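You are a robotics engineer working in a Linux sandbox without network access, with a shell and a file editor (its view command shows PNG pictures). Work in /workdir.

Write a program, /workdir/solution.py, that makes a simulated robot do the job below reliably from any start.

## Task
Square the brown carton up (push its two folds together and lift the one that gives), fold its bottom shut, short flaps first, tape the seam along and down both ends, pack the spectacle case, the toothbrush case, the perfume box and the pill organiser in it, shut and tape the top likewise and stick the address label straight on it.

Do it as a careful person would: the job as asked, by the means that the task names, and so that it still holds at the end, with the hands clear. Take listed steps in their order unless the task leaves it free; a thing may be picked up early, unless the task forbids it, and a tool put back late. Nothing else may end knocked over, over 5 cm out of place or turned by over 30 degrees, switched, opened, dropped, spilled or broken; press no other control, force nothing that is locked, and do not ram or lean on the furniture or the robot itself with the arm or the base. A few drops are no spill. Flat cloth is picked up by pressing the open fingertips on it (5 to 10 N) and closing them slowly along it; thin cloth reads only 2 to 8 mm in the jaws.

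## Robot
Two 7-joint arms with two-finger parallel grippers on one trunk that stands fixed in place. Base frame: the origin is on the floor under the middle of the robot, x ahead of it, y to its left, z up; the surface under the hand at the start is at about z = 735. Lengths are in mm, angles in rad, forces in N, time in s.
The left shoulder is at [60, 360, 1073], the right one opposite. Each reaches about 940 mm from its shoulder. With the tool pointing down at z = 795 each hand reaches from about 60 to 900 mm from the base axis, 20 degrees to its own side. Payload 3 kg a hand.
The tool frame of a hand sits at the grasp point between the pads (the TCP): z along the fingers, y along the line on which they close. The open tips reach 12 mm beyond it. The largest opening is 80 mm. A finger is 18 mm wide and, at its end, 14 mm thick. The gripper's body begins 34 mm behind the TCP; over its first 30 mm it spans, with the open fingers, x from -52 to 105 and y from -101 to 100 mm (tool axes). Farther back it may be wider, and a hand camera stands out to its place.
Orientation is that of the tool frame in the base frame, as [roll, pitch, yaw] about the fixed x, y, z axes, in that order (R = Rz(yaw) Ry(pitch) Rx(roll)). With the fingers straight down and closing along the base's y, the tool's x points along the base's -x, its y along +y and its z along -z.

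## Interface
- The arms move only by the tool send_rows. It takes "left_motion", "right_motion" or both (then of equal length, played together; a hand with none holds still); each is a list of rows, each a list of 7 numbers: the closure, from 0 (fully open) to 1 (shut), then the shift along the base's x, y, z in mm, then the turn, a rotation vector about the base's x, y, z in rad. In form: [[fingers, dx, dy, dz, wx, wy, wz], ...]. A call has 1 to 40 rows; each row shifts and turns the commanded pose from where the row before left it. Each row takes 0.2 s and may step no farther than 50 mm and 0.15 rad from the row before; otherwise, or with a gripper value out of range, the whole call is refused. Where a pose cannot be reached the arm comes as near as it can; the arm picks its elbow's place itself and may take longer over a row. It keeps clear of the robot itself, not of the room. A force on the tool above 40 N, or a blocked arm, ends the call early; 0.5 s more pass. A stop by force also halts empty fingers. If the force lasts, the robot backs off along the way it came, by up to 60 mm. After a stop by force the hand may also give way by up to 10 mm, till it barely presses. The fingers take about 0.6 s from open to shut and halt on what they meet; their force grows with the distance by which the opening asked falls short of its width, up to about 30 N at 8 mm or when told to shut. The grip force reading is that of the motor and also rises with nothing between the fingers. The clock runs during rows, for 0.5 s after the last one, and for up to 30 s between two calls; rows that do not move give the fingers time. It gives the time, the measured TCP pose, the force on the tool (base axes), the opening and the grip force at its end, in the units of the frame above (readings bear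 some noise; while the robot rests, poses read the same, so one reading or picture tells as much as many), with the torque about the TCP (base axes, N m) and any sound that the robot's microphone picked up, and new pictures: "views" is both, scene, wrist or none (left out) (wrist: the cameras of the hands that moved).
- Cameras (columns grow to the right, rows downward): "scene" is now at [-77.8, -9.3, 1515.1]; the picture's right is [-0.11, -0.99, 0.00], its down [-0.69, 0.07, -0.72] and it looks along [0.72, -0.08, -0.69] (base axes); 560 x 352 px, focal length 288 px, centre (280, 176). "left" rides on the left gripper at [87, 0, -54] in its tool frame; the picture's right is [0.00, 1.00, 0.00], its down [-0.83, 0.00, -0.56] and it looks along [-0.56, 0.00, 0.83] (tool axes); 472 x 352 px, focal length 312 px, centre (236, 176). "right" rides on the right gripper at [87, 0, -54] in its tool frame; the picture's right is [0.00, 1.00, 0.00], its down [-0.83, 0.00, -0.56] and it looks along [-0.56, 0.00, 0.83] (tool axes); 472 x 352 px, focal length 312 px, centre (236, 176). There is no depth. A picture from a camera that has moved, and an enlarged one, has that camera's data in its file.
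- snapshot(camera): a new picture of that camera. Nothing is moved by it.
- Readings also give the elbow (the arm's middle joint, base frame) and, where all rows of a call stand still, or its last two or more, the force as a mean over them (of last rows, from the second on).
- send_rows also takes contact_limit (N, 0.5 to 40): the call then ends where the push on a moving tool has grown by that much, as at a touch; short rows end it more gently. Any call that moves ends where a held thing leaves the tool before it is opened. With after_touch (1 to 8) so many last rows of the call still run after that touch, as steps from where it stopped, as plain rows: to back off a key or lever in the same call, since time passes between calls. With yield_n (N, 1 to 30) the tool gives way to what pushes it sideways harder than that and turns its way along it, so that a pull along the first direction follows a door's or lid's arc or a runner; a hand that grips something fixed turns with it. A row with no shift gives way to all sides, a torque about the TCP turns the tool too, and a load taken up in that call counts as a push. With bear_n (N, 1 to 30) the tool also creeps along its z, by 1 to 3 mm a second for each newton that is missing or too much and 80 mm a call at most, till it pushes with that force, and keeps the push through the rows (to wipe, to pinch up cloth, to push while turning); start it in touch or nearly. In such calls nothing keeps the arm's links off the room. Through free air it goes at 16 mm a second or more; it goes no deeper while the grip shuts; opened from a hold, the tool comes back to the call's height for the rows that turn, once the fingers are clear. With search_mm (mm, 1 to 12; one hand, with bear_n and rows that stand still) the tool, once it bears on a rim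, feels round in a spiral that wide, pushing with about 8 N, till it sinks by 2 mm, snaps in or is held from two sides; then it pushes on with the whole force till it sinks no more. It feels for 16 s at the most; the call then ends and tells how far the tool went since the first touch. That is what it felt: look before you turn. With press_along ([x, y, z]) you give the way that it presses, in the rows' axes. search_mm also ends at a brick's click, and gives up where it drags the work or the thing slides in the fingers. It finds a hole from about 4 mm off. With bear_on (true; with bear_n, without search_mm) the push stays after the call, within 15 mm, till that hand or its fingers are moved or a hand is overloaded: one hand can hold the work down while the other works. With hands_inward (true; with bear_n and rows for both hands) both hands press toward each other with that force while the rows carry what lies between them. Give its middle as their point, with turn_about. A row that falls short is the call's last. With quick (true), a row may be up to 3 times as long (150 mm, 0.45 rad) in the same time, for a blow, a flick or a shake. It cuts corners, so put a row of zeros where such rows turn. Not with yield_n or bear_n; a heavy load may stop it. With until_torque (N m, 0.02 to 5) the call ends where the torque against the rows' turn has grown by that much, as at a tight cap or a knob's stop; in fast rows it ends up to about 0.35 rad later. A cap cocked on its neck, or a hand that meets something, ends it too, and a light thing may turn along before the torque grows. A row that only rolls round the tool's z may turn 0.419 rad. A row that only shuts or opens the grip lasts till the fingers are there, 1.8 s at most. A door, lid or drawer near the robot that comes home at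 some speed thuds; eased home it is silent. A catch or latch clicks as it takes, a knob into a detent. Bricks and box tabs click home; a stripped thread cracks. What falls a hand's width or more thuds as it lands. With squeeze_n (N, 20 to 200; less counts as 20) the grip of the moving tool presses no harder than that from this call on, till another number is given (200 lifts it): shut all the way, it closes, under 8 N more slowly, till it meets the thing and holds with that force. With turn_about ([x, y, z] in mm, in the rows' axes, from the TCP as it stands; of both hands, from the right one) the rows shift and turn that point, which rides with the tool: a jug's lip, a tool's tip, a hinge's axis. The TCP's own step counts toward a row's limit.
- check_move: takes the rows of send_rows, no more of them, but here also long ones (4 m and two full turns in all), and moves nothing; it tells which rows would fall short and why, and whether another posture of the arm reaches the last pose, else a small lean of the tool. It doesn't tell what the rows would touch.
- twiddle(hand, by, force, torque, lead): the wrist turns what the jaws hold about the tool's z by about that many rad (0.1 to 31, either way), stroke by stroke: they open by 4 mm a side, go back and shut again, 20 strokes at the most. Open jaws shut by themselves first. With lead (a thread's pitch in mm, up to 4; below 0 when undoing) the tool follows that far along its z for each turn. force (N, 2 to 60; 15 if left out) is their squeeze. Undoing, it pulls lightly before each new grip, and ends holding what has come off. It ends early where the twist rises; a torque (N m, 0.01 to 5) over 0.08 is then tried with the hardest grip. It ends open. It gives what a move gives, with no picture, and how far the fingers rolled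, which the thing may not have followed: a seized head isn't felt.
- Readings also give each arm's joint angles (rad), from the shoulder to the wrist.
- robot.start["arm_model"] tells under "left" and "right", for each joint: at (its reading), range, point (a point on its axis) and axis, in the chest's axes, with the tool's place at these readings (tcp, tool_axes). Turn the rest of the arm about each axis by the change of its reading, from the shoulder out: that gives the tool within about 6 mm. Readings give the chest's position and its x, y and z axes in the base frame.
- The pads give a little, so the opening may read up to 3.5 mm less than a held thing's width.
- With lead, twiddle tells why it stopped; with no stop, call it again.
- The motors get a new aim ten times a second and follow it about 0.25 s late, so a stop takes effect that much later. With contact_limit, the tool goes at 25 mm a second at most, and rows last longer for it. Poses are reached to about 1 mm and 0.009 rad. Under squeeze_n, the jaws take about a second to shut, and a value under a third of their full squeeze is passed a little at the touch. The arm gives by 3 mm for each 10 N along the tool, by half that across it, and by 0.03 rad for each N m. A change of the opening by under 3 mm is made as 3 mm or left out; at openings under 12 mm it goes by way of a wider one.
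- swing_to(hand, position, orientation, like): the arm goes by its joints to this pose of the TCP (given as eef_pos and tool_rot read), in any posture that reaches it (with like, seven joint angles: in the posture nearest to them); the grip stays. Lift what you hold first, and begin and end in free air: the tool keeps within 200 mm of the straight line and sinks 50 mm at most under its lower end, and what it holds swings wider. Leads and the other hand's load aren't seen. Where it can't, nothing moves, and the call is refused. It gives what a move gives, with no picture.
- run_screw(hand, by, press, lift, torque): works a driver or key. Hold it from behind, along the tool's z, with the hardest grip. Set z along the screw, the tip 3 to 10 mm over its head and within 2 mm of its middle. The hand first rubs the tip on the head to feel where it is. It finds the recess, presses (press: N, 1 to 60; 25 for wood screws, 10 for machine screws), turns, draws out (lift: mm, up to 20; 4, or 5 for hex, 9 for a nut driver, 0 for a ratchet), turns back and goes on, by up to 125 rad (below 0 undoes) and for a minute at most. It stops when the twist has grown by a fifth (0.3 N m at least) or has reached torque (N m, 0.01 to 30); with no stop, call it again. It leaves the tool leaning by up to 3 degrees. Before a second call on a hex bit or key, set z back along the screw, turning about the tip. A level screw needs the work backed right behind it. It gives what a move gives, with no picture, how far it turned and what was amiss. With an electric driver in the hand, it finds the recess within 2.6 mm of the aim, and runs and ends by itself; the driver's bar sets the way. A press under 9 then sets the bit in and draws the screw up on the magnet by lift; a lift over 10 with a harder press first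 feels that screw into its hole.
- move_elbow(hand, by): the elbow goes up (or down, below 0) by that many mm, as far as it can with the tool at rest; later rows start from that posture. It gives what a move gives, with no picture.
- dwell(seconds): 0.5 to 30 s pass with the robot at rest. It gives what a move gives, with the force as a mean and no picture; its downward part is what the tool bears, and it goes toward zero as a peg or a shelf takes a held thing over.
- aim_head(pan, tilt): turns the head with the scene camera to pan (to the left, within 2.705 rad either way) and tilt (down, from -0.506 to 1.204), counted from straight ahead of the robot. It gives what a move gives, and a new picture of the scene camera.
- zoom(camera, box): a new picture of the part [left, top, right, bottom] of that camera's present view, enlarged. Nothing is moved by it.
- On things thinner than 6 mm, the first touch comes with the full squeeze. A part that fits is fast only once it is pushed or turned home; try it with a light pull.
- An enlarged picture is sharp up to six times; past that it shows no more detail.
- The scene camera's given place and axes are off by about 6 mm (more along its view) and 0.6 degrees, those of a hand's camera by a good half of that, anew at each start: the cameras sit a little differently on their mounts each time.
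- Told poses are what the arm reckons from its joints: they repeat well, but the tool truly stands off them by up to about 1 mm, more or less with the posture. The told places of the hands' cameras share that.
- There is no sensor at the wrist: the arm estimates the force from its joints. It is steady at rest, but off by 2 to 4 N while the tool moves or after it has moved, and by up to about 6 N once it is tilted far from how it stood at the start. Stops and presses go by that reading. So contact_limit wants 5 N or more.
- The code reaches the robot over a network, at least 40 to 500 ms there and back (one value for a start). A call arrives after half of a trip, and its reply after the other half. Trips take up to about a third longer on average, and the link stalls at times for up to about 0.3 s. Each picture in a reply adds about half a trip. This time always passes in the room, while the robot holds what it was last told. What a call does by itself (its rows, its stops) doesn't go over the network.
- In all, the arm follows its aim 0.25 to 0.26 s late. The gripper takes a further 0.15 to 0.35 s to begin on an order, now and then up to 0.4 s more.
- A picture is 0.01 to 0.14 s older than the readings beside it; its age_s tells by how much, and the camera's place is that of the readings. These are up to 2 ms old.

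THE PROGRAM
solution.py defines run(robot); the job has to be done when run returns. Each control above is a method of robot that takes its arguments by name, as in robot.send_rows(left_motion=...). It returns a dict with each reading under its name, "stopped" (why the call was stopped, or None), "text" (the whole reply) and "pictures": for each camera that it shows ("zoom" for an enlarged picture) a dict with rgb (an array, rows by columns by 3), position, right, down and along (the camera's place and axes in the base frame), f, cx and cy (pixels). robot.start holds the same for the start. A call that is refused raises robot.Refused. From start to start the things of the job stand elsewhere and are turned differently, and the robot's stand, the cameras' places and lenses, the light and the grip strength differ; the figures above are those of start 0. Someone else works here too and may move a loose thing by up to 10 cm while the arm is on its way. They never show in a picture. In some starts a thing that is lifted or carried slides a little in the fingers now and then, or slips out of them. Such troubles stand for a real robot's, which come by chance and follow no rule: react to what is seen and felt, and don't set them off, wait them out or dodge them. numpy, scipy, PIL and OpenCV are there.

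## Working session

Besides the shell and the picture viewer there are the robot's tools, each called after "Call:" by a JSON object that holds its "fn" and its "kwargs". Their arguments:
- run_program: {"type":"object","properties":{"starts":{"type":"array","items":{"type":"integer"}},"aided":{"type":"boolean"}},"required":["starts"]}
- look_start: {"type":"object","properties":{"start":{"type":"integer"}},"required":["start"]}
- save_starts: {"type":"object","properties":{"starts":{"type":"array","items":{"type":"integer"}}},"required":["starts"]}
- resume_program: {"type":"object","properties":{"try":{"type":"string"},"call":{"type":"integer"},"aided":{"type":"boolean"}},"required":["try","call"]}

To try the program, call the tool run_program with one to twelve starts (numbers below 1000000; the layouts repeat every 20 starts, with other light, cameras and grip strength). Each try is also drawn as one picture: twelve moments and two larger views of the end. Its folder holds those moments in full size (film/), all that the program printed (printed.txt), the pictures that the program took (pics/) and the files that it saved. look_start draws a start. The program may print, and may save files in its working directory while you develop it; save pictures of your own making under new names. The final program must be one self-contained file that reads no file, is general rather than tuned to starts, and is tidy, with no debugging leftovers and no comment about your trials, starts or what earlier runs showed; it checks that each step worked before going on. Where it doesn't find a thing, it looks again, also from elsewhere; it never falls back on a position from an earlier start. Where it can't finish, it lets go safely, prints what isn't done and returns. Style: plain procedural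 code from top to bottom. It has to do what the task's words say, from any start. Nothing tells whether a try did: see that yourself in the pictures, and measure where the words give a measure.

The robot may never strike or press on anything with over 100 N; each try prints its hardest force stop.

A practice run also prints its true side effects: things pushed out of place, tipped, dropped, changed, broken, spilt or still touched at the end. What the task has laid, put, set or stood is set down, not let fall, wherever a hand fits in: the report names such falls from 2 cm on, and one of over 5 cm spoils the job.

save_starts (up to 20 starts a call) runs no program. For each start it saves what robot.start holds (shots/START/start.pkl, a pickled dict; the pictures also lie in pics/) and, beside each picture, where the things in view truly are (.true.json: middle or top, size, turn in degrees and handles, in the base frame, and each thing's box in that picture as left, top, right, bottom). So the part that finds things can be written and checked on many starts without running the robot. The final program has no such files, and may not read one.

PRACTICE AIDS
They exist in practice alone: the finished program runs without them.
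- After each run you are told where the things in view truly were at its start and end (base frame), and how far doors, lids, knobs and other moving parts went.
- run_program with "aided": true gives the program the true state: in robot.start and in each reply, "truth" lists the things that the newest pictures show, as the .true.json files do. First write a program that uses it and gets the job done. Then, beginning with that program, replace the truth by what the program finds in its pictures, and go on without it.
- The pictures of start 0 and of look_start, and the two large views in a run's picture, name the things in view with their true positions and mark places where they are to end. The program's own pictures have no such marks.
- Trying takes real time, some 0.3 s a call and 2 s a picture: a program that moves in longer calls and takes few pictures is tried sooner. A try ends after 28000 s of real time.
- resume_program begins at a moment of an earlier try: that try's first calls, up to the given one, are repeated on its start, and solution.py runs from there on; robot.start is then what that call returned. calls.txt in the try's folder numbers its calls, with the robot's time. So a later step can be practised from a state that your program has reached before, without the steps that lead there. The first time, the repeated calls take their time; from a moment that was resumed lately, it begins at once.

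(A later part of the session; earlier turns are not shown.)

Call:
{"fn": "run_program", "kwargs": {"starts": [51,76,79,80,94,108,129,140,141,152,164,170]}}

```text
start 51: the program ran to its end; ended at 989 s after 536 calls; force stops 0; side effects: none; picture: runs/172_start51/film.png
truly, at the start (base frame, mm): brown carton middle [681.0, 51.0, 737.0], turned -87.0 degrees; spectacle case middle [734.0, 364.0, 752.0], turned 178.0 degrees; brown carton inside top [637.0, 49.0, 823.0], turned -87.0 degrees; toothbrush case middle [699.0, -358.0, 748.0], turned -94.0 degrees; perfume box middle [700.0, 249.0, 753.0], turned -137.0 degrees; pill organiser middle [641.0, -369.0, 746.0], turned -93.0 degrees; address label middle [870.0, 265.0, 810.0], turned -78.0 degrees; brown carton back bottom flap middle [597.0, -124.0, 747.0], turned to 0.0 degrees (shut 90.0, open 0.0); brown carton back wall middle [691.0, -118.0, 747.0], turned to 178.0 degrees (shut 90.0, open 0.0); brown carton back top flap middle [785.0, -113.0, 747.0], turned to 0.0 degrees (shut 90.0, open 0.0); brown carton front bottom flap middle [588.0, 46.0, 737.0], turned to 0.0 degrees (shut 90.0, open 0.0); brown carton left bottom flap middle [589.0, 81.0, 744.0], turned to 0.0 degrees (shut 90.0, open 0.0); brown carton left wall middle [679.0, 86.0, 744.0], turned to 2.0 degrees (shut 90.0, open 0.0); brown carton left top flap middle [769.0, 92.0, 744.0], turned to 0.0 degrees (shut 90.0, open 0.0); red tape gun middle [817.0, -394.0, 764.0], turned -89.0 degrees; label feeder middle [895.0, 270.0, 772.0], turned -78.0 degrees
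truly, at the end (base frame, mm): brown carton middle [755.0, 28.0, 787.0], turned -50.0 degrees; address label middle [654.0, -55.0, 840.0], turned -140.0 degrees
truly, parts that move: brown carton back bottom flap turns from 90 (shut) to 0 (open) degrees: 0 at the start, -0.4 to 90.3 on the way, 90 at the end; brown carton back wall turns from 90 (shut) to 0 (open) degrees: 178 at the start, 51 to 178 on the way, 90.1 at the end; brown carton back top flap turns from 90 (shut) to 0 (open) degrees: 0 at the start, -70 to 90.3 on the way, 90.2 at the end; brown carton front bottom flap turns from 90 (shut) to 0 (open) degrees: 0 at the start, -1.5 to 90.3 on the way, 90 at the end; brown carton left bottom flap turns from 90 (shut) to 0 (open) degrees: 0 at the start, 0 to 98.3 on the way, 89.7 at the end; brown carton left wall turns from 90 (shut) to 0 (open) degrees: 2 at the start, 2 to 128.9 on the way, 89.9 at the end; brown carton left top flap turns from 90 (shut) to 0 (open) degrees: 0 at the start, 0 to 96.8 on the way, 89.9 at the end; brown carton front top flap turns from 90 (shut) to 0 (open) degrees: 0 at the start, -70 to 90.3 on the way, 90.2 at the end
The carton is packed, taped and labelled.

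start 76: the program ran to its end; ended at 994 s after 492 calls; force stops 0; side effects: none; picture: runs/172_start76/film.png
truly, at the start (base frame, mm): brown carton middle [737.0, 53.0, 737.0], turned -90.0 degrees; spectacle case middle [622.0, 313.0, 752.0], turned -88.0 degrees; brown carton inside top [692.0, 53.0, 823.0], turned -90.0 degrees; toothbrush case middle [692.0, -372.0, 748.0], turned -92.0 degrees; perfume box middle [729.0, 304.0, 753.0], turned 129.0 degrees; pill organiser middle [603.0, -428.0, 746.0], turned 126.0 degrees; address label middle [837.0, 313.0, 810.0], turned -90.0 degrees; brown carton back bottom flap middle [643.0, -117.0, 747.0], turned to 0.0 degrees (shut 90.0, open 0.0); brown carton back wall middle [737.0, -117.0, 747.0], turned to 178.0 degrees (shut 90.0, open 0.0); label feeder middle [863.0, 313.0, 772.0], turned -90.0 degrees; brown carton left bottom flap middle [647.0, 88.0, 744.0], turned to 0.0 degrees (shut 90.0, open 0.0); brown carton front bottom flap middle [643.0, 53.0, 737.0], turned to 0.0 degrees (shut 90.0, open 0.0); brown carton left wall middle [737.0, 88.0, 744.0], turned to 2.0 degrees (shut 90.0, open 0.0); brown carton back top flap middle [831.0, -117.0, 747.0], turned to 0.0 degrees (shut 90.0, open 0.0)
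truly, at the end (base frame, mm): brown carton middle [753.0, 30.0, 787.0], turned -50.0 degrees; address label middle [652.0, -54.0, 840.0], turned -140.0 degrees
truly, parts that move: brown carton back bottom flap turns from 90 (shut) to 0 (open) degrees: 0 at the start, -0.9 to 90.3 on the way, 90 at the end; brown carton back wall turns from 90 (shut) to 0 (open) degrees: 178 at the start, 51.1 to 178 on the way, 90.2 at the end; brown carton left bottom flap turns from 90 (shut) to 0 (open) degrees: 0 at the start, 0 to 97.7 on the way, 89.7 at the end; brown carton front bottom flap turns from 90 (shut) to 0 (open) degrees: 0 at the start, -0.9 to 90.3 on the way, 90 at the end; brown carton left wall turns from 90 (shut) to 0 (open) degrees: 2 at the start, 2 to 128.9 on the way, 89.8 at the end; brown carton back top flap turns from 90 (shut) to 0 (open) degrees: 0 at the start, -69.5 to 90.3 on the way, 90.2 at the end; brown carton left top flap turns from 90 (shut) to 0 (open) degrees: 0 at the start, -0.1 to 94.5 on the way, 89.9 at the end; brown carton front top flap turns from 90 (shut) to 0 (open) degrees: 0 at the start, -68.3 to 90.3 on the way, 90.1 at the end
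The carton is packed, taped and labelled.

start 79: the program ran to its end; ended at 1252 s after 637 calls; force stops 0; side effects: none; picture: runs/172_start79/film.png
truly, at the start (base frame, mm): brown carton middle [722.0, -76.0, 737.0], turned -96.0 degrees; spectacle case middle [617.0, 146.0, 752.0], turned -92.0 degrees; brown carton inside top [678.0, -71.0, 823.0], turned -96.0 degrees; toothbrush case middle [732.0, -461.0, 748.0], turned -107.0 degrees; perfume box middle [752.0, 290.0, 753.0], turned -64.0 degrees; pill organiser middle [619.0, -421.0, 746.0], turned 76.0 degrees; address label middle [878.0, 208.0, 810.0], turned -106.0 degrees; brown carton back bottom flap middle [612.0, -235.0, 747.0], turned to 0.0 degrees (shut 90.0, open 0.0); brown carton back wall middle [705.0, -245.0, 747.0], turned to 178.0 degrees (shut 90.0, open 0.0); brown carton left bottom flap middle [637.0, -32.0, 744.0], turned to 0.0 degrees (shut 90.0, open 0.0); brown carton front bottom flap middle [629.0, -66.0, 737.0], turned to 0.0 degrees (shut 90.0, open 0.0); brown carton left wall middle [726.0, -41.0, 744.0], turned to 2.0 degrees (shut 90.0, open 0.0); brown carton back top flap middle [799.0, -254.0, 747.0], turned to 0.0 degrees (shut 90.0, open 0.0); brown carton left top flap middle [815.0, -50.0, 744.0], turned to 0.0 degrees (shut 90.0, open 0.0); label feeder middle [903.0, 201.0, 772.0], turned -106.0 degrees; brown carton front top flap middle [816.0, -85.0, 737.0], turned to 0.0 degrees (shut 90.0, open 0.0)
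truly, at the end (base frame, mm): brown carton middle [752.0, -43.0, 787.0], turned -53.0 degrees; address label middle [648.0, -122.0, 840.0], turned -143.0 degrees
truly, parts that move: brown carton back bottom flap turns from 90 (shut) to 0 (open) degrees: 0 at the start, -0.2 to 90.3 on the way, 90 at the end; brown carton back wall turns from 90 (shut) to 0 (open) degrees: 178 at the start, 77.2 to 178 on the way, 90.2 at the end; brown carton left bottom flap turns from 90 (shut) to 0 (open) degrees: 0 at the start, 0 to 99.3 on the way, 89.7 at the end; brown carton front bottom flap turns from 90 (shut) to 0 (open) degrees: 0 at the start, -1.5 to 90.3 on the way, 90 at the end; brown carton left wall turns from 90 (shut) to 0 (open) degrees: 2 at the start, 2 to 102.8 on the way, 89.8 at the end; brown carton back top flap turns from 90 (shut) to 0 (open) degrees: 0 at the start, -69.9 to 90.3 on the way, 90.2 at the end; brown carton left top flap turns from 90 (shut) to 0 (open) degrees: 0 at the start, 0 to 95.9 on the way, 89.9 at the end; brown carton front top flap turns from 90 (shut) to 0 (open) degrees: 0 at the start, -67.8 to 90.3 on the way, 90.2 at the end
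Trying again, because the tape gun does not sit in the fingers as it should
Trying again, because a move was stopped: stopped in row 5 (right hand): the held thing left the tool; the commanded pose is now the measured one
The carton is packed, taped and labelled.

start 80: the program ran to its end; ended at 1107 s after 524 calls; force stops 0; side effects: none; picture: runs/172_start80/film.png
truly, at the start (base frame, mm): brown carton middle [703.0, -30.0, 737.0], turned -99.0 degrees; spectacle case middle [616.0, 215.0, 752.0], turned -89.0 degrees; brown carton inside top [659.0, -24.0, 823.0], turned -99.0 degrees; toothbrush case middle [669.0, -424.0, 748.0], turned -88.0 degrees; perfume box middle [706.0, 298.0, 753.0], turned -166.0 degrees; pill organiser middle [606.0, -430.0, 746.0], turned 81.0 degrees; address label middle [848.0, 165.0, 810.0], turned -89.0 degrees; brown carton back bottom flap middle [585.0, -184.0, 747.0], turned to 0.0 degrees (shut 90.0, open 0.0); brown carton back wall middle [678.0, -198.0, 747.0], turned to 178.0 degrees (shut 90.0, open 0.0); brown carton front bottom flap middle [610.0, -16.0, 737.0], turned to 0.0 degrees (shut 90.0, open 0.0); brown carton left bottom flap middle [619.0, 18.0, 744.0], turned to 0.0 degrees (shut 90.0, open 0.0); brown carton back top flap middle [770.0, -212.0, 747.0], turned to 0.0 degrees (shut 90.0, open 0.0); label feeder middle [874.0, 165.0, 772.0], turned -89.0 degrees; brown carton left wall middle [708.0, 4.0, 744.0], turned to 2.0 degrees (shut 90.0, open 0.0); brown carton front top flap middle [796.0, -44.0, 737.0], turned to 0.0 degrees (shut 90.0, open 0.0); brown carton left top flap middle [797.0, -9.0, 744.0], turned to 0.0 degrees (shut 90.0, open 0.0)
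truly, at the end (base frame, mm): brown carton middle [758.0, -48.0, 787.0], turned -52.0 degrees; address label middle [653.0, -128.0, 840.0], turned -142.0 degrees
truly, parts that move: brown carton back bottom flap turns from 90 (shut) to 0 (open) degrees: 0 at the start, -0.3 to 90.3 on the way, 90 at the end; brown carton back wall turns from 90 (shut) to 0 (open) degrees: 178 at the start, 50.8 to 178 on the way, 90.3 at the end; brown carton front bottom flap turns from 90 (shut) to 0 (open) degrees: 0 at the start, -1.5 to 90.3 on the way, 90 at the end; brown carton left bottom flap turns from 90 (shut) to 0 (open) degrees: 0 at the start, 0 to 97.7 on the way, 89.7 at the end; brown carton back top flap turns from 90 (shut) to 0 (open) degrees: 0 at the start, -70.7 to 90.3 on the way, 90.2 at the end; brown carton left wall turns from 90 (shut) to 0 (open) degrees: 2 at the start, 2 to 129.2 on the way, 89.7 at the end; brown carton front top flap turns from 90 (shut) to 0 (open) degrees: 0 at the start, -68.3 to 90.3 on the way, 90.2 at the end; brown carton left top flap turns from 90 (shut) to 0 (open) degrees: 0 at the start, 0 to 95.7 on the way, 89.9 at the end
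The carton is packed, taped and labelled.

start 94: the program ran to its end; ended at 960 s after 510 calls; force stops 0; side effects: none; picture: runs/172_start94/film.png
truly, at the start (base frame, mm): brown carton middle [713.0, -28.0, 737.0], turned -93.0 degrees; spectacle case middle [615.0, 276.0, 752.0], turned 95.0 degrees; brown carton inside top [668.0, -26.0, 823.0], turned -93.0 degrees; toothbrush case middle [673.0, -465.0, 748.0], turned -82.0 degrees; perfume box middle [703.0, 228.0, 753.0], turned -72.0 degrees; pill organiser middle [591.0, -396.0, 746.0], turned 77.0 degrees; address label middle [814.0, 200.0, 810.0], turned -93.0 degrees; brown carton back bottom flap middle [611.0, -193.0, 747.0], turned to 0.0 degrees (shut 90.0, open 0.0); label feeder middle [840.0, 199.0, 772.0], turned -93.0 degrees; brown carton back wall middle [705.0, -197.0, 747.0], turned to 178.0 degrees (shut 90.0, open 0.0); brown carton left bottom flap middle [625.0, 12.0, 744.0], turned to 0.0 degrees (shut 90.0, open 0.0); brown carton left wall middle [714.0, 7.0, 744.0], turned to 2.0 degrees (shut 90.0, open 0.0); brown carton front bottom flap middle [619.0, -23.0, 737.0], turned to 0.0 degrees (shut 90.0, open 0.0); brown carton back top flap middle [798.0, -202.0, 747.0], turned to 0.0 degrees (shut 90.0, open 0.0)
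truly, at the end (base frame, mm): brown carton middle [729.0, -54.0, 787.0], turned -56.0 degrees; address label middle [618.0, -129.0, 840.0], turned -146.0 degrees
truly, parts that move: brown carton back bottom flap turns from 90 (shut) to 0 (open) degrees: 0 at the start, -1 to 90.3 on the way, 90 at the end; brown carton back wall turns from 90 (shut) to 0 (open) degrees: 178 at the start, 77.2 to 178 on the way, 90.2 at the end; brown carton left bottom flap turns from 90 (shut) to 0 (open) degrees: 0 at the start, 0 to 98.5 on the way, 89.7 at the end; brown carton left wall turns from 90 (shut) to 0 (open) degrees: 2 at the start, 2 to 102.8 on the way, 89.8 at the end; brown carton front bottom flap turns from 90 (shut) to 0 (open) degrees: 0 at the start, -1.4 to 90.3 on the way, 90 at the end; brown carton back top flap turns from 90 (shut) to 0 (open) degrees: 0 at the start, -72 to 90.3 on the way, 90.2 at the end; brown carton left top flap turns from 90 (shut) to 0 (open) degrees: 0 at the start, 0 to 95.9 on the way, 89.9 at the end; brown carton front top flap turns from 90 (shut) to 0 (open) degrees: 0 at the start, -71 to 90.3 on the way, 90.2 at the end
The carton is packed, taped and labelled.

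start 108: the program ran to its end; ended at 1060 s after 559 calls; force stops 0; side effects: none; picture: runs/172_start108/film.png
truly, at the start (base frame, mm): brown carton middle [750.0, -22.0, 737.0], turned -89.0 degrees; spectacle case middle [754.0, 335.0, 752.0], turned -20.0 degrees; brown carton inside top [706.0, -23.0, 823.0], turned -89.0 degrees; toothbrush case middle [756.0, -414.0, 748.0], turned -89.0 degrees; perfume box middle [745.0, 177.0, 753.0], turned -102.0 degrees; pill organiser middle [652.0, -378.0, 746.0], turned -102.0 degrees; address label middle [908.0, 299.0, 810.0], turned -73.0 degrees; brown carton back bottom flap middle [660.0, -194.0, 747.0], turned to 0.0 degrees (shut 90.0, open 0.0); brown carton back wall middle [754.0, -191.0, 747.0], turned to 178.0 degrees (shut 90.0, open 0.0); brown carton front bottom flap middle [656.0, -24.0, 737.0], turned to 0.0 degrees (shut 90.0, open 0.0); brown carton left bottom flap middle [659.0, 11.0, 744.0], turned to 0.0 degrees (shut 90.0, open 0.0); brown carton back top flap middle [848.0, -189.0, 747.0], turned to 0.0 degrees (shut 90.0, open 0.0); brown carton left wall middle [749.0, 13.0, 744.0], turned to 2.0 degrees (shut 90.0, open 0.0)
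truly, at the end (base frame, mm): brown carton middle [755.0, -30.0, 787.0], turned -52.0 degrees; address label middle [653.0, -110.0, 840.0], turned -142.0 degrees
truly, parts that move: brown carton back bottom flap turns from 90 (shut) to 0 (open) degrees: 0 at the start, -0.6 to 90.3 on the way, 90 at the end; brown carton back wall turns from 90 (shut) to 0 (open) degrees: 178 at the start, 50.7 to 178 on the way, 90.2 at the end; brown carton front bottom flap turns from 90 (shut) to 0 (open) degrees: 0 at the start, -1.5 to 90.3 on the way, 90 at the end; brown carton left bottom flap turns from 90 (shut) to 0 (open) degrees: 0 at the start, 0 to 98.8 on the way, 89.7 at the end; brown carton back top flap turns from 90 (shut) to 0 (open) degrees: 0 at the start, -69.8 to 90.3 on the way, 90.2 at the end; brown carton left wall turns from 90 (shut) to 0 (open) degrees: 2 at the start, 2 to 129.3 on the way, 89.8 at the end; brown carton left top flap turns from 90 (shut) to 0 (open) degrees: 0 at the start, 0 to 95.3 on the way, 89.9 at the end; brown carton front top flap turns from 90 (shut) to 0 (open) degrees: 0 at the start, -70.3 to 90.3 on the way, 90.2 at the end
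The carton is packed, taped and labelled.

start 129: the program ran to its end; ended at 970 s after 512 calls; force stops 0; side effects: none; picture: runs/172_start129/film.png
truly, at the start (base frame, mm): brown carton middle [737.0, 53.0, 737.0], turned -90.0 degrees; spectacle case middle [595.0, 297.0, 752.0], turned -89.0 degrees; brown carton inside top [692.0, 53.0, 823.0], turned -90.0 degrees; toothbrush case middle [692.0, -372.0, 748.0], turned -92.0 degrees; perfume box middle [735.0, 301.0, 753.0], turned 102.0 degrees; pill organiser middle [617.0, -357.0, 746.0], turned -93.0 degrees; address label middle [837.0, 313.0, 810.0], turned -90.0 degrees; brown carton back bottom flap middle [643.0, -117.0, 747.0], turned to 0.0 degrees (shut 90.0, open 0.0); brown carton back wall middle [737.0, -117.0, 747.0], turned to 178.0 degrees (shut 90.0, open 0.0); brown carton back top flap middle [831.0, -117.0, 747.0], turned to 0.0 degrees (shut 90.0, open 0.0); brown carton left bottom flap middle [647.0, 88.0, 744.0], turned to 0.0 degrees (shut 90.0, open 0.0); brown carton left wall middle [737.0, 88.0, 744.0], turned to 2.0 degrees (shut 90.0, open 0.0); brown carton front bottom flap middle [643.0, 53.0, 737.0], turned to 0.0 degrees (shut 90.0, open 0.0); label feeder middle [863.0, 313.0, 772.0], turned -90.0 degrees; red tape gun middle [846.0, -396.0, 764.0], turned -80.0 degrees; brown carton left top flap middle [827.0, 88.0, 744.0], turned to 0.0 degrees (shut 90.0, open 0.0)
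truly, at the end (base frame, mm): brown carton middle [755.0, 27.0, 787.0], turned -50.0 degrees; address label middle [653.0, -56.0, 840.0], turned -141.0 degrees
truly, parts that move: brown carton back bottom flap turns from 90 (shut) to 0 (open) degrees: 0 at the start, -0.6 to 90.3 on the way, 90 at the end; brown carton back wall turns from 90 (shut) to 0 (open) degrees: 178 at the start, 50.6 to 178 on the way, 90.2 at the end; brown carton back top flap turns from 90 (shut) to 0 (open) degrees: 0 at the start, -71.3 to 90.3 on the way, 90.2 at the end; brown carton left bottom flap turns from 90 (shut) to 0 (open) degrees: 0 at the start, 0 to 99.6 on the way, 89.7 at the end; brown carton left wall turns from 90 (shut) to 0 (open) degrees: 2 at the start, 2 to 129.4 on the way, 89.8 at the end; brown carton front bottom flap turns from 90 (shut) to 0 (open) degrees: 0 at the start, -1.5 to 90.3 on the way, 90 at the end; brown carton left top flap turns from 90 (shut) to 0 (open) degrees: 0 at the start, -0.2 to 95 on the way, 89.9 at the end; brown carton front top flap turns from 90 (shut) to 0 (open) degrees: 0 at the start, -68 to 90.3 on the way, 90.2 at the end
Trying again, because a move was stopped: stopped in row 5 (right hand): the held thing left the tool; the commanded pose is now the measured one
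The carton is packed, taped and labelled.

start 140: the program ran to its end; ended at 1588 s after 811 calls; force stops 1, the hardest at 40 N; side effects: lp pills on the floor; lp pills was dropped, not set down; picture: runs/172_start140/film.png
truly, at the start (base frame, mm): brown carton middle [703.0, -30.0, 737.0], turned -99.0 degrees; spectacle case middle [616.0, 215.0, 752.0], turned -89.0 degrees; brown carton inside top [659.0, -24.0, 823.0], turned -99.0 degrees; toothbrush case middle [669.0, -424.0, 748.0], turned -88.0 degrees; perfume box middle [706.0, 298.0, 753.0], turned -166.0 degrees; pill organiser middle [606.0, -430.0, 746.0], turned 81.0 degrees; address label middle [848.0, 165.0, 810.0], turned -89.0 degrees; brown carton back bottom flap middle [585.0, -184.0, 747.0], turned to 0.0 degrees (shut 90.0, open 0.0); brown carton left bottom flap middle [619.0, 18.0, 744.0], turned to 0.0 degrees (shut 90.0, open 0.0); brown carton left wall middle [708.0, 4.0, 744.0], turned to 2.0 degrees (shut 90.0, open 0.0); brown carton back wall middle [678.0, -198.0, 747.0], turned to 178.0 degrees (shut 90.0, open 0.0); label feeder middle [874.0, 165.0, 772.0], turned -89.0 degrees; brown carton front bottom flap middle [610.0, -16.0, 737.0], turned to 0.0 degrees (shut 90.0, open 0.0); brown carton left top flap middle [797.0, -9.0, 744.0], turned to 0.0 degrees (shut 90.0, open 0.0); brown carton back top flap middle [770.0, -212.0, 747.0], turned to 0.0 degrees (shut 90.0, open 0.0); brown carton front top flap middle [796.0, -44.0, 737.0], turned to 0.0 degrees (shut 90.0, open 0.0)
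truly, at the end (base frame, mm): brown carton middle [750.0, -20.0, 787.0], turned -122.0 degrees; spectacle case middle [725.0, 22.0, 759.0], turned 58.0 degrees; brown carton inside top [676.0, 26.0, 743.0], turned -122.0 degrees; toothbrush case middle [696.0, -17.0, 789.0], turned 57.0 degrees; perfume box middle [633.0, 44.0, 759.0], turned 58.0 degrees; pill organiser middle [531.0, -216.0, 11.0], turned -67.0 degrees; address label middle [848.0, 165.0, 810.0], turned -89.0 degrees
truly, parts that move: brown carton back bottom flap turns from 90 (shut) to 0 (open) degrees: 0 at the start, -2.3 to 90.3 on the way, 90 at the end; brown carton left bottom flap turns from 90 (shut) to 0 (open) degrees: 0 at the start, 0 to 99.8 on the way, 89.7 at the end; brown carton left wall turns from 90 (shut) to 0 (open) degrees: 2 at the start, 2 to 129 on the way, 89.9 at the end; brown carton back wall turns from 90 (shut) to 0 (open) degrees: 178 at the start, 51 to 178 on the way, 90.1 at the end; brown carton front bottom flap turns from 90 (shut) to 0 (open) degrees: 0 at the start, -1.2 to 90.3 on the way, 90 at the end; brown carton left top flap turns from 90 (shut) to 0 (open) degrees: 0 at the start, 0 to 0 on the way, -0 at the end; brown carton back top flap turns from 90 (shut) to 0 (open) degrees: 0 at the start, -70.5 to 2.6 on the way, -60.5 at the end; brown carton front top flap turns from 90 (shut) to 0 (open) degrees: 0 at the start, -69.9 to 1.5 on the way, -64 at the end
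Trying again, because a move was stopped: stopped in row 4 (left hand): the force on the tool passed its limit at 40 N (the readings are from after the stop); the commanded pose is now the measured one
Trying again, because a move was stopped: stopped in row 4 (right hand): the held thing left the tool; the commanded pose is now the measured one
Trying again, because the pill organiser is not to be seen
Trying again, because the pill organiser is not to be seen
Trying again, because the pill organiser is not to be seen
Trying again, because the pill organiser is not to be seen
Stopping, because the pill organiser is not to be seen
Not done: pack the pill organiser; fold the top shut; tape the top; lay the label on; press the label down straight; put the tape gun back

start 141: the program ran to its end; ended at 1003 s after 533 calls; force stops 0; side effects: none; picture: runs/172_start141/film.png
truly, at the start (base frame, mm): brown carton middle [689.0, 52.0, 737.0], turned -82.0 degrees; spectacle case middle [638.0, 292.0, 752.0], turned -79.0 degrees; brown carton inside top [645.0, 46.0, 823.0], turned -82.0 degrees; toothbrush case middle [706.0, -333.0, 748.0], turned -93.0 degrees; perfume box middle [745.0, 278.0, 753.0], turned 81.0 degrees; pill organiser middle [620.0, -339.0, 746.0], turned 113.0 degrees; address label middle [872.0, 321.0, 810.0], turned -108.0 degrees; brown carton back bottom flap middle [619.0, -129.0, 747.0], turned to 0.0 degrees (shut 90.0, open 0.0); brown carton left bottom flap middle [595.0, 74.0, 744.0], turned to 0.0 degrees (shut 90.0, open 0.0); brown carton left wall middle [684.0, 87.0, 744.0], turned to 2.0 degrees (shut 90.0, open 0.0); brown carton back wall middle [712.0, -116.0, 747.0], turned to 178.0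 degrees (shut 90.0, open 0.0); brown carton front bottom flap middle [596.0, 39.0, 737.0], turned to 0.0 degrees (shut 90.0, open 0.0); brown carton left top flap middle [773.0, 99.0, 744.0], turned to 0.0 degrees (shut 90.0, open 0.0); brown carton back top flap middle [805.0, -103.0, 747.0], turned to 0.0 degrees (shut 90.0, open 0.0); red tape gun middle [830.0, -394.0, 764.0], turned -89.0 degrees
truly, at the end (base frame, mm): brown carton middle [755.0, 27.0, 787.0], turned -51.0 degrees; address label middle [658.0, -60.0, 840.0], turned -141.0 degrees
truly, parts that move: brown carton back bottom flap turns from 90 (shut) to 0 (open) degrees: 0 at the start, -0.4 to 90.3 on the way, 90 at the end; brown carton left bottom flap turns from 90 (shut) to 0 (open) degrees: 0 at the start, 0 to 96.3 on the way, 89.7 at the end; brown carton left wall turns from 90 (shut) to 0 (open) degrees: 2 at the start, 2 to 129.1 on the way, 89.9 at the end; brown carton back wall turns from 90 (shut) to 0 (open) degrees: 178 at the start, 50.9 to 178 on the way, 90.1 at the end; brown carton front bottom flap turns from 90 (shut) to 0 (open) degrees: 0 at the start, -1 to 90.3 on the way, 90 at the end; brown carton left top flap turns from 90 (shut) to 0 (open) degrees: 0 at the start, -0.4 to 93.5 on the way, 89.9 at the end; brown carton back top flap turns from 90 (shut) to 0 (open) degrees: 0 at the start, -69.1 to 90.3 on the way, 90.2 at the end; brown carton front top flap turns from 90 (shut) to 0 (open) degrees: 0 at the start, -67.2 to 90.3 on the way, 90.2 at the end
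Trying again, because a swing was stopped: stopped (right hand): the held thing left the tool; the commanded pose is now the measured one
The carton is packed, taped and labelled.

start 152: the program ran to its end; ended at 1049 s after 549 calls; force stops 0; side effects: none; picture: runs/172_start152/film.png
truly, at the start (base frame, mm): brown carton middle [739.0, 56.0, 737.0], turned -95.0 degrees; spectacle case middle [617.0, 334.0, 752.0], turned 74.0 degrees; brown carton inside top [695.0, 61.0, 823.0], turned -95.0 degrees; toothbrush case middle [646.0, -363.0, 748.0], turned -89.0 degrees; perfume box middle [715.0, 367.0, 753.0], turned 70.0 degrees; pill organiser middle [583.0, -393.0, 746.0], turned -78.0 degrees; address label middle [808.0, 271.0, 810.0], turned -99.0 degrees; brown carton back bottom flap middle [629.0, -104.0, 747.0], turned to 0.0 degrees (shut 90.0, open 0.0); brown carton back wall middle [723.0, -113.0, 747.0], turned to 178.0 degrees (shut 90.0, open 0.0); brown carton left bottom flap middle [653.0, 100.0, 744.0], turned to 0.0 degrees (shut 90.0, open 0.0); brown carton front bottom flap middle [646.0, 65.0, 737.0], turned to 0.0 degrees (shut 90.0, open 0.0); brown carton back top flap middle [816.0, -122.0, 747.0], turned to 0.0 degrees (shut 90.0, open 0.0); brown carton left wall middle [742.0, 91.0, 744.0], turned to 2.0 degrees (shut 90.0, open 0.0); label feeder middle [834.0, 267.0, 772.0], turned -99.0 degrees
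truly, at the end (base frame, mm): brown carton middle [736.0, -5.0, 787.0], turned -53.0 degrees; address label middle [632.0, -86.0, 840.0], turned -143.0 degrees
truly, parts that move: brown carton back bottom flap turns from 90 (shut) to 0 (open) degrees: 0 at the start, -1.1 to 90.3 on the way, 90 at the end; brown carton back wall turns from 90 (shut) to 0 (open) degrees: 178 at the start, 51 to 178 on the way, 90.1 at the end; brown carton left bottom flap turns from 90 (shut) to 0 (open) degrees: 0 at the start, 0 to 97.5 on the way, 89.7 at the end; brown carton front bottom flap turns from 90 (shut) to 0 (open) degrees: 0 at the start, -1.4 to 90.3 on the way, 90 at the end; brown carton back top flap turns from 90 (shut) to 0 (open) degrees: 0 at the start, -69.9 to 90.3 on the way, 90.2 at the end; brown carton left wall turns from 90 (shut) to 0 (open) degrees: 2 at the start, 2 to 129 on the way, 89.9 at the end; brown carton left top flap turns from 90 (shut) to 0 (open) degrees: 0 at the start, -0.3 to 96.2 on the way, 89.9 at the end; brown carton front top flap turns from 90 (shut) to 0 (open) degrees: 0 at the start, -69.9 to 90.3 on the way, 90.2 at the end
Trying again, because the fingers missed the spectacle case
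The carton is packed, taped and labelled.

start 164: the program ran to its end; ended at 933 s after 502 calls; force stops 0; side effects: none; picture: runs/172_start164/film.png
truly, at the start (base frame, mm): brown carton middle [705.0, 61.0, 737.0], turned -91.0 degrees; spectacle case middle [610.0, 357.0, 752.0], turned -79.0 degrees; brown carton inside top [660.0, 62.0, 823.0], turned -91.0 degrees; toothbrush case middle [692.0, -372.0, 748.0], turned -92.0 degrees; perfume box middle [723.0, 288.0, 753.0], turned -150.0 degrees; pill organiser middle [628.0, -419.0, 746.0], turned -95.0 degrees; address label middle [882.0, 314.0, 810.0], turned -84.0 degrees; brown carton back bottom flap middle [607.0, -107.0, 747.0], turned to 0.0 degrees (shut 90.0, open 0.0); brown carton back wall middle [701.0, -109.0, 747.0], turned to 178.0 degrees (shut 90.0, open 0.0); brown carton front bottom flap middle [611.0, 63.0, 737.0], turned to 0.0 degrees (shut 90.0, open 0.0); brown carton left bottom flap middle [616.0, 98.0, 744.0], turned to 0.0 degrees (shut 90.0, open 0.0); brown carton back top flap middle [795.0, -111.0, 747.0], turned to 0.0 degrees (shut 90.0, open 0.0); brown carton left wall middle [706.0, 96.0, 744.0], turned to 2.0 degrees (shut 90.0, open 0.0); brown carton front top flap middle [799.0, 59.0, 737.0], turned to 0.0 degrees (shut 90.0, open 0.0); brown carton left top flap middle [796.0, 94.0, 744.0], turned to 0.0 degrees (shut 90.0, open 0.0); label feeder middle [908.0, 316.0, 772.0], turned -84.0 degrees
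truly, at the end (base frame, mm): brown carton middle [754.0, 22.0, 787.0], turned -50.0 degrees; address label middle [655.0, -64.0, 840.0], turned -140.0 degrees
truly, parts that move: brown carton back bottom flap turns from 90 (shut) to 0 (open) degrees: 0 at the start, -0.6 to 90.3 on the way, 90 at the end; brown carton back wall turns from 90 (shut) to 0 (open) degrees: 178 at the start, 50.8 to 178 on the way, 90.2 at the end; brown carton front bottom flap turns from 90 (shut) to 0 (open) degrees: 0 at the start, -0.7 to 90.3 on the way, 90 at the end; brown carton left bottom flap turns from 90 (shut) to 0 (open) degrees: 0 at the start, 0 to 97.4 on the way, 89.7 at the end; brown carton back top flap turns from 90 (shut) to 0 (open) degrees: 0 at the start, -69.8 to 90.3 on the way, 90.2 at the end; brown carton left wall turns from 90 (shut) to 0 (open) degrees: 2 at the start, 2 to 129.2 on the way, 89.8 at the end; brown carton front top flap turns from 90 (shut) to 0 (open) degrees: 0 at the start, -68.1 to 90.3 on the way, 90.2 at the end; brown carton left top flap turns from 90 (shut) to 0 (open) degrees: 0 at the start, -0.1 to 94.9 on the way, 89.9 at the end
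The carton is packed, taped and labelled.

start 170: the program ran to its end; ended at 1117 s after 552 calls; force stops 0; side effects: none; picture: runs/172_start170/film.png
truly, at the start (base frame, mm): brown carton middle [691.0, -17.0, 737.0], turned -85.0 degrees; spectacle case middle [685.0, 354.0, 752.0], turned 160.0 degrees; brown carton inside top [647.0, -21.0, 823.0], turned -85.0 degrees; toothbrush case middle [740.0, -427.0, 748.0], turned -84.0 degrees; perfume box middle [740.0, 189.0, 753.0], turned 49.0 degrees; pill organiser middle [671.0, -442.0, 746.0], turned -92.0 degrees; address label middle [901.0, 306.0, 810.0], turned -96.0 degrees; brown carton back bottom flap middle [611.0, -194.0, 747.0], turned to 0.0 degrees (shut 90.0, open 0.0); brown carton left bottom flap middle [598.0, 10.0, 744.0], turned to 0.0 degrees (shut 90.0, open 0.0); brown carton left wall middle [688.0, 18.0, 744.0], turned to 2.0 degrees (shut 90.0, open 0.0); brown carton back wall middle [705.0, -187.0, 747.0], turned to 178.0 degrees (shut 90.0, open 0.0); brown carton front bottom flap middle [597.0, -25.0, 737.0], turned to 0.0 degrees (shut 90.0, open 0.0); brown carton left top flap middle [778.0, 25.0, 744.0], turned to 0.0 degrees (shut 90.0, open 0.0); brown carton back top flap middle [798.0, -179.0, 747.0], turned to 0.0 degrees (shut 90.0, open 0.0); brown carton front top flap middle [784.0, -10.0, 737.0], turned to 0.0 degrees (shut 90.0, open 0.0); label feeder middle [927.0, 304.0, 772.0], turned -96.0 degrees
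truly, at the end (base frame, mm): brown carton middle [757.0, -33.0, 787.0], turned -54.0 degrees; address label middle [651.0, -109.0, 840.0], turned -145.0 degrees
truly, parts that move: brown carton back bottom flap turns from 90 (shut) to 0 (open) degrees: 0 at the start, -2.2 to 90.3 on the way, 90 at the end; brown carton left bottom flap turns from 90 (shut) to 0 (open) degrees: 0 at the start, 0 to 97.1 on the way, 89.7 at the end; brown carton left wall turns from 90 (shut) to 0 (open) degrees: 2 at the start, 2 to 129.1 on the way, 89.9 at the end; brown carton back wall turns from 90 (shut) to 0 (open) degrees: 178 at the start, 50.9 to 178 on the way, 90.1 at the end; brown carton front bottom flap turns from 90 (shut) to 0 (open) degrees: 0 at the start, -1.4 to 90.3 on the way, 90 at the end; brown carton left top flap turns from 90 (shut) to 0 (open) degrees: 0 at the start, 0 to 95.2 on the way, 89.9 at the end; brown carton back top flap turns from 90 (shut) to 0 (open) degrees: 0 at the start, -71 to 90.3 on the way, 90.2 at the end; brown carton front top flap turns from 90 (shut) to 0 (open) degrees: 0 at the start, -70.3 to 90.3 on the way, 90.2 at the end
The carton is packed, taped and labelled.
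```

```bash
cd /workdir && ls | head -50 && ls -d *172_start140* */172_start140* 2>/dev/null; cmp solution.py /tmp/solution_172.py && echo same; wc solution.py src/*
```

```text
__pycache__
dev
m.png
pics
runs
shots
solution.py
src
start0
runs/172_start140
same
  2009  12914  94624 solution.py
   100    466   3193 src/a_base.py
   119    918   5813 src/b_kin.py
    83    804   4956 src/c_models.py
   198   1335  10272 src/d_see.py
   235   2139  13394 src/e_routes.py
   251   1316  10380 src/f_move.py
   179   1096   8382 src/g_look.py
   724   4132  32833 src/h_steps.py
    92    521   3887 src/i_label.py
    28    187   1514 src/z_run.py
  4018  25828 189248 total
```

```bash
cd /workdir && ls runs/172_start140; cat runs/172_start140/printed.txt | tail -30; wc -l runs/172_start140/calls.txt; grep -n -i "stop\|force" runs/172_start140/calls.txt | head -30; cat dev/seq.py
```

```text
calls.txt
film
film.png
pics
printed.txt
solution.py
Trying again, because a move was stopped: stopped in row 4 (left hand): the force on the tool passed its limit at 40 N (the readings are from after the stop); the commanded pose is now the measured one
Trying again, because a move was stopped: stopped in row 4 (right hand): the held thing left the tool; the commanded pose is now the measured one
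Trying again, because the pill organiser is not to be seen
Trying again, because the pill organiser is not to be seen
Trying again, because the pill organiser is not to be seen
Trying again, because the pill organiser is not to be seen
Stopping, because the pill organiser is not to be seen
Not done: pack the pill organiser; fold the top shut; tape the top; lay the label on; press the label down straight; put the tape gun back
811 runs/172_start140/calls.txt
"""seq.py RUN first last -> m.png with the pictures between these calls"""
import glob,os,sys
from PIL import Image, ImageDraw
d='/workdir/runs/'+sys.argv[1]
calls=[(int(l.split()[0]),l.split()[1]) for l in open(d+'/calls.txt') if l.split() and l.split()[-1] in('snapshot','zoom','aim_head')]
pics=sorted([p for p in glob.glob(d+'/pics/*.png') if not os.path.basename(p).startswith('000')],key=lambda p:int(os.path.basename(p).split('_')[0]))
sel=[(c,p) for c,p in zip(calls,pics) if int(sys.argv[2])<=c[0]<=int(sys.argv[3])]
print(len(sel)); sel=sel[:64]
M=Image.new('RGB',(8*190,(len(sel)+7)//8*130))
for k,(c,p) in enumerate(sel):
    im=Image.open(p).convert('RGB').resize((190,130)); ImageDraw.Draw(im).text((2,2),'%d %s'%c,fill=(255,255,0)); M.paste(im,(k%8*190,k//8*130))
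M.save('/workdir/m.png')
```

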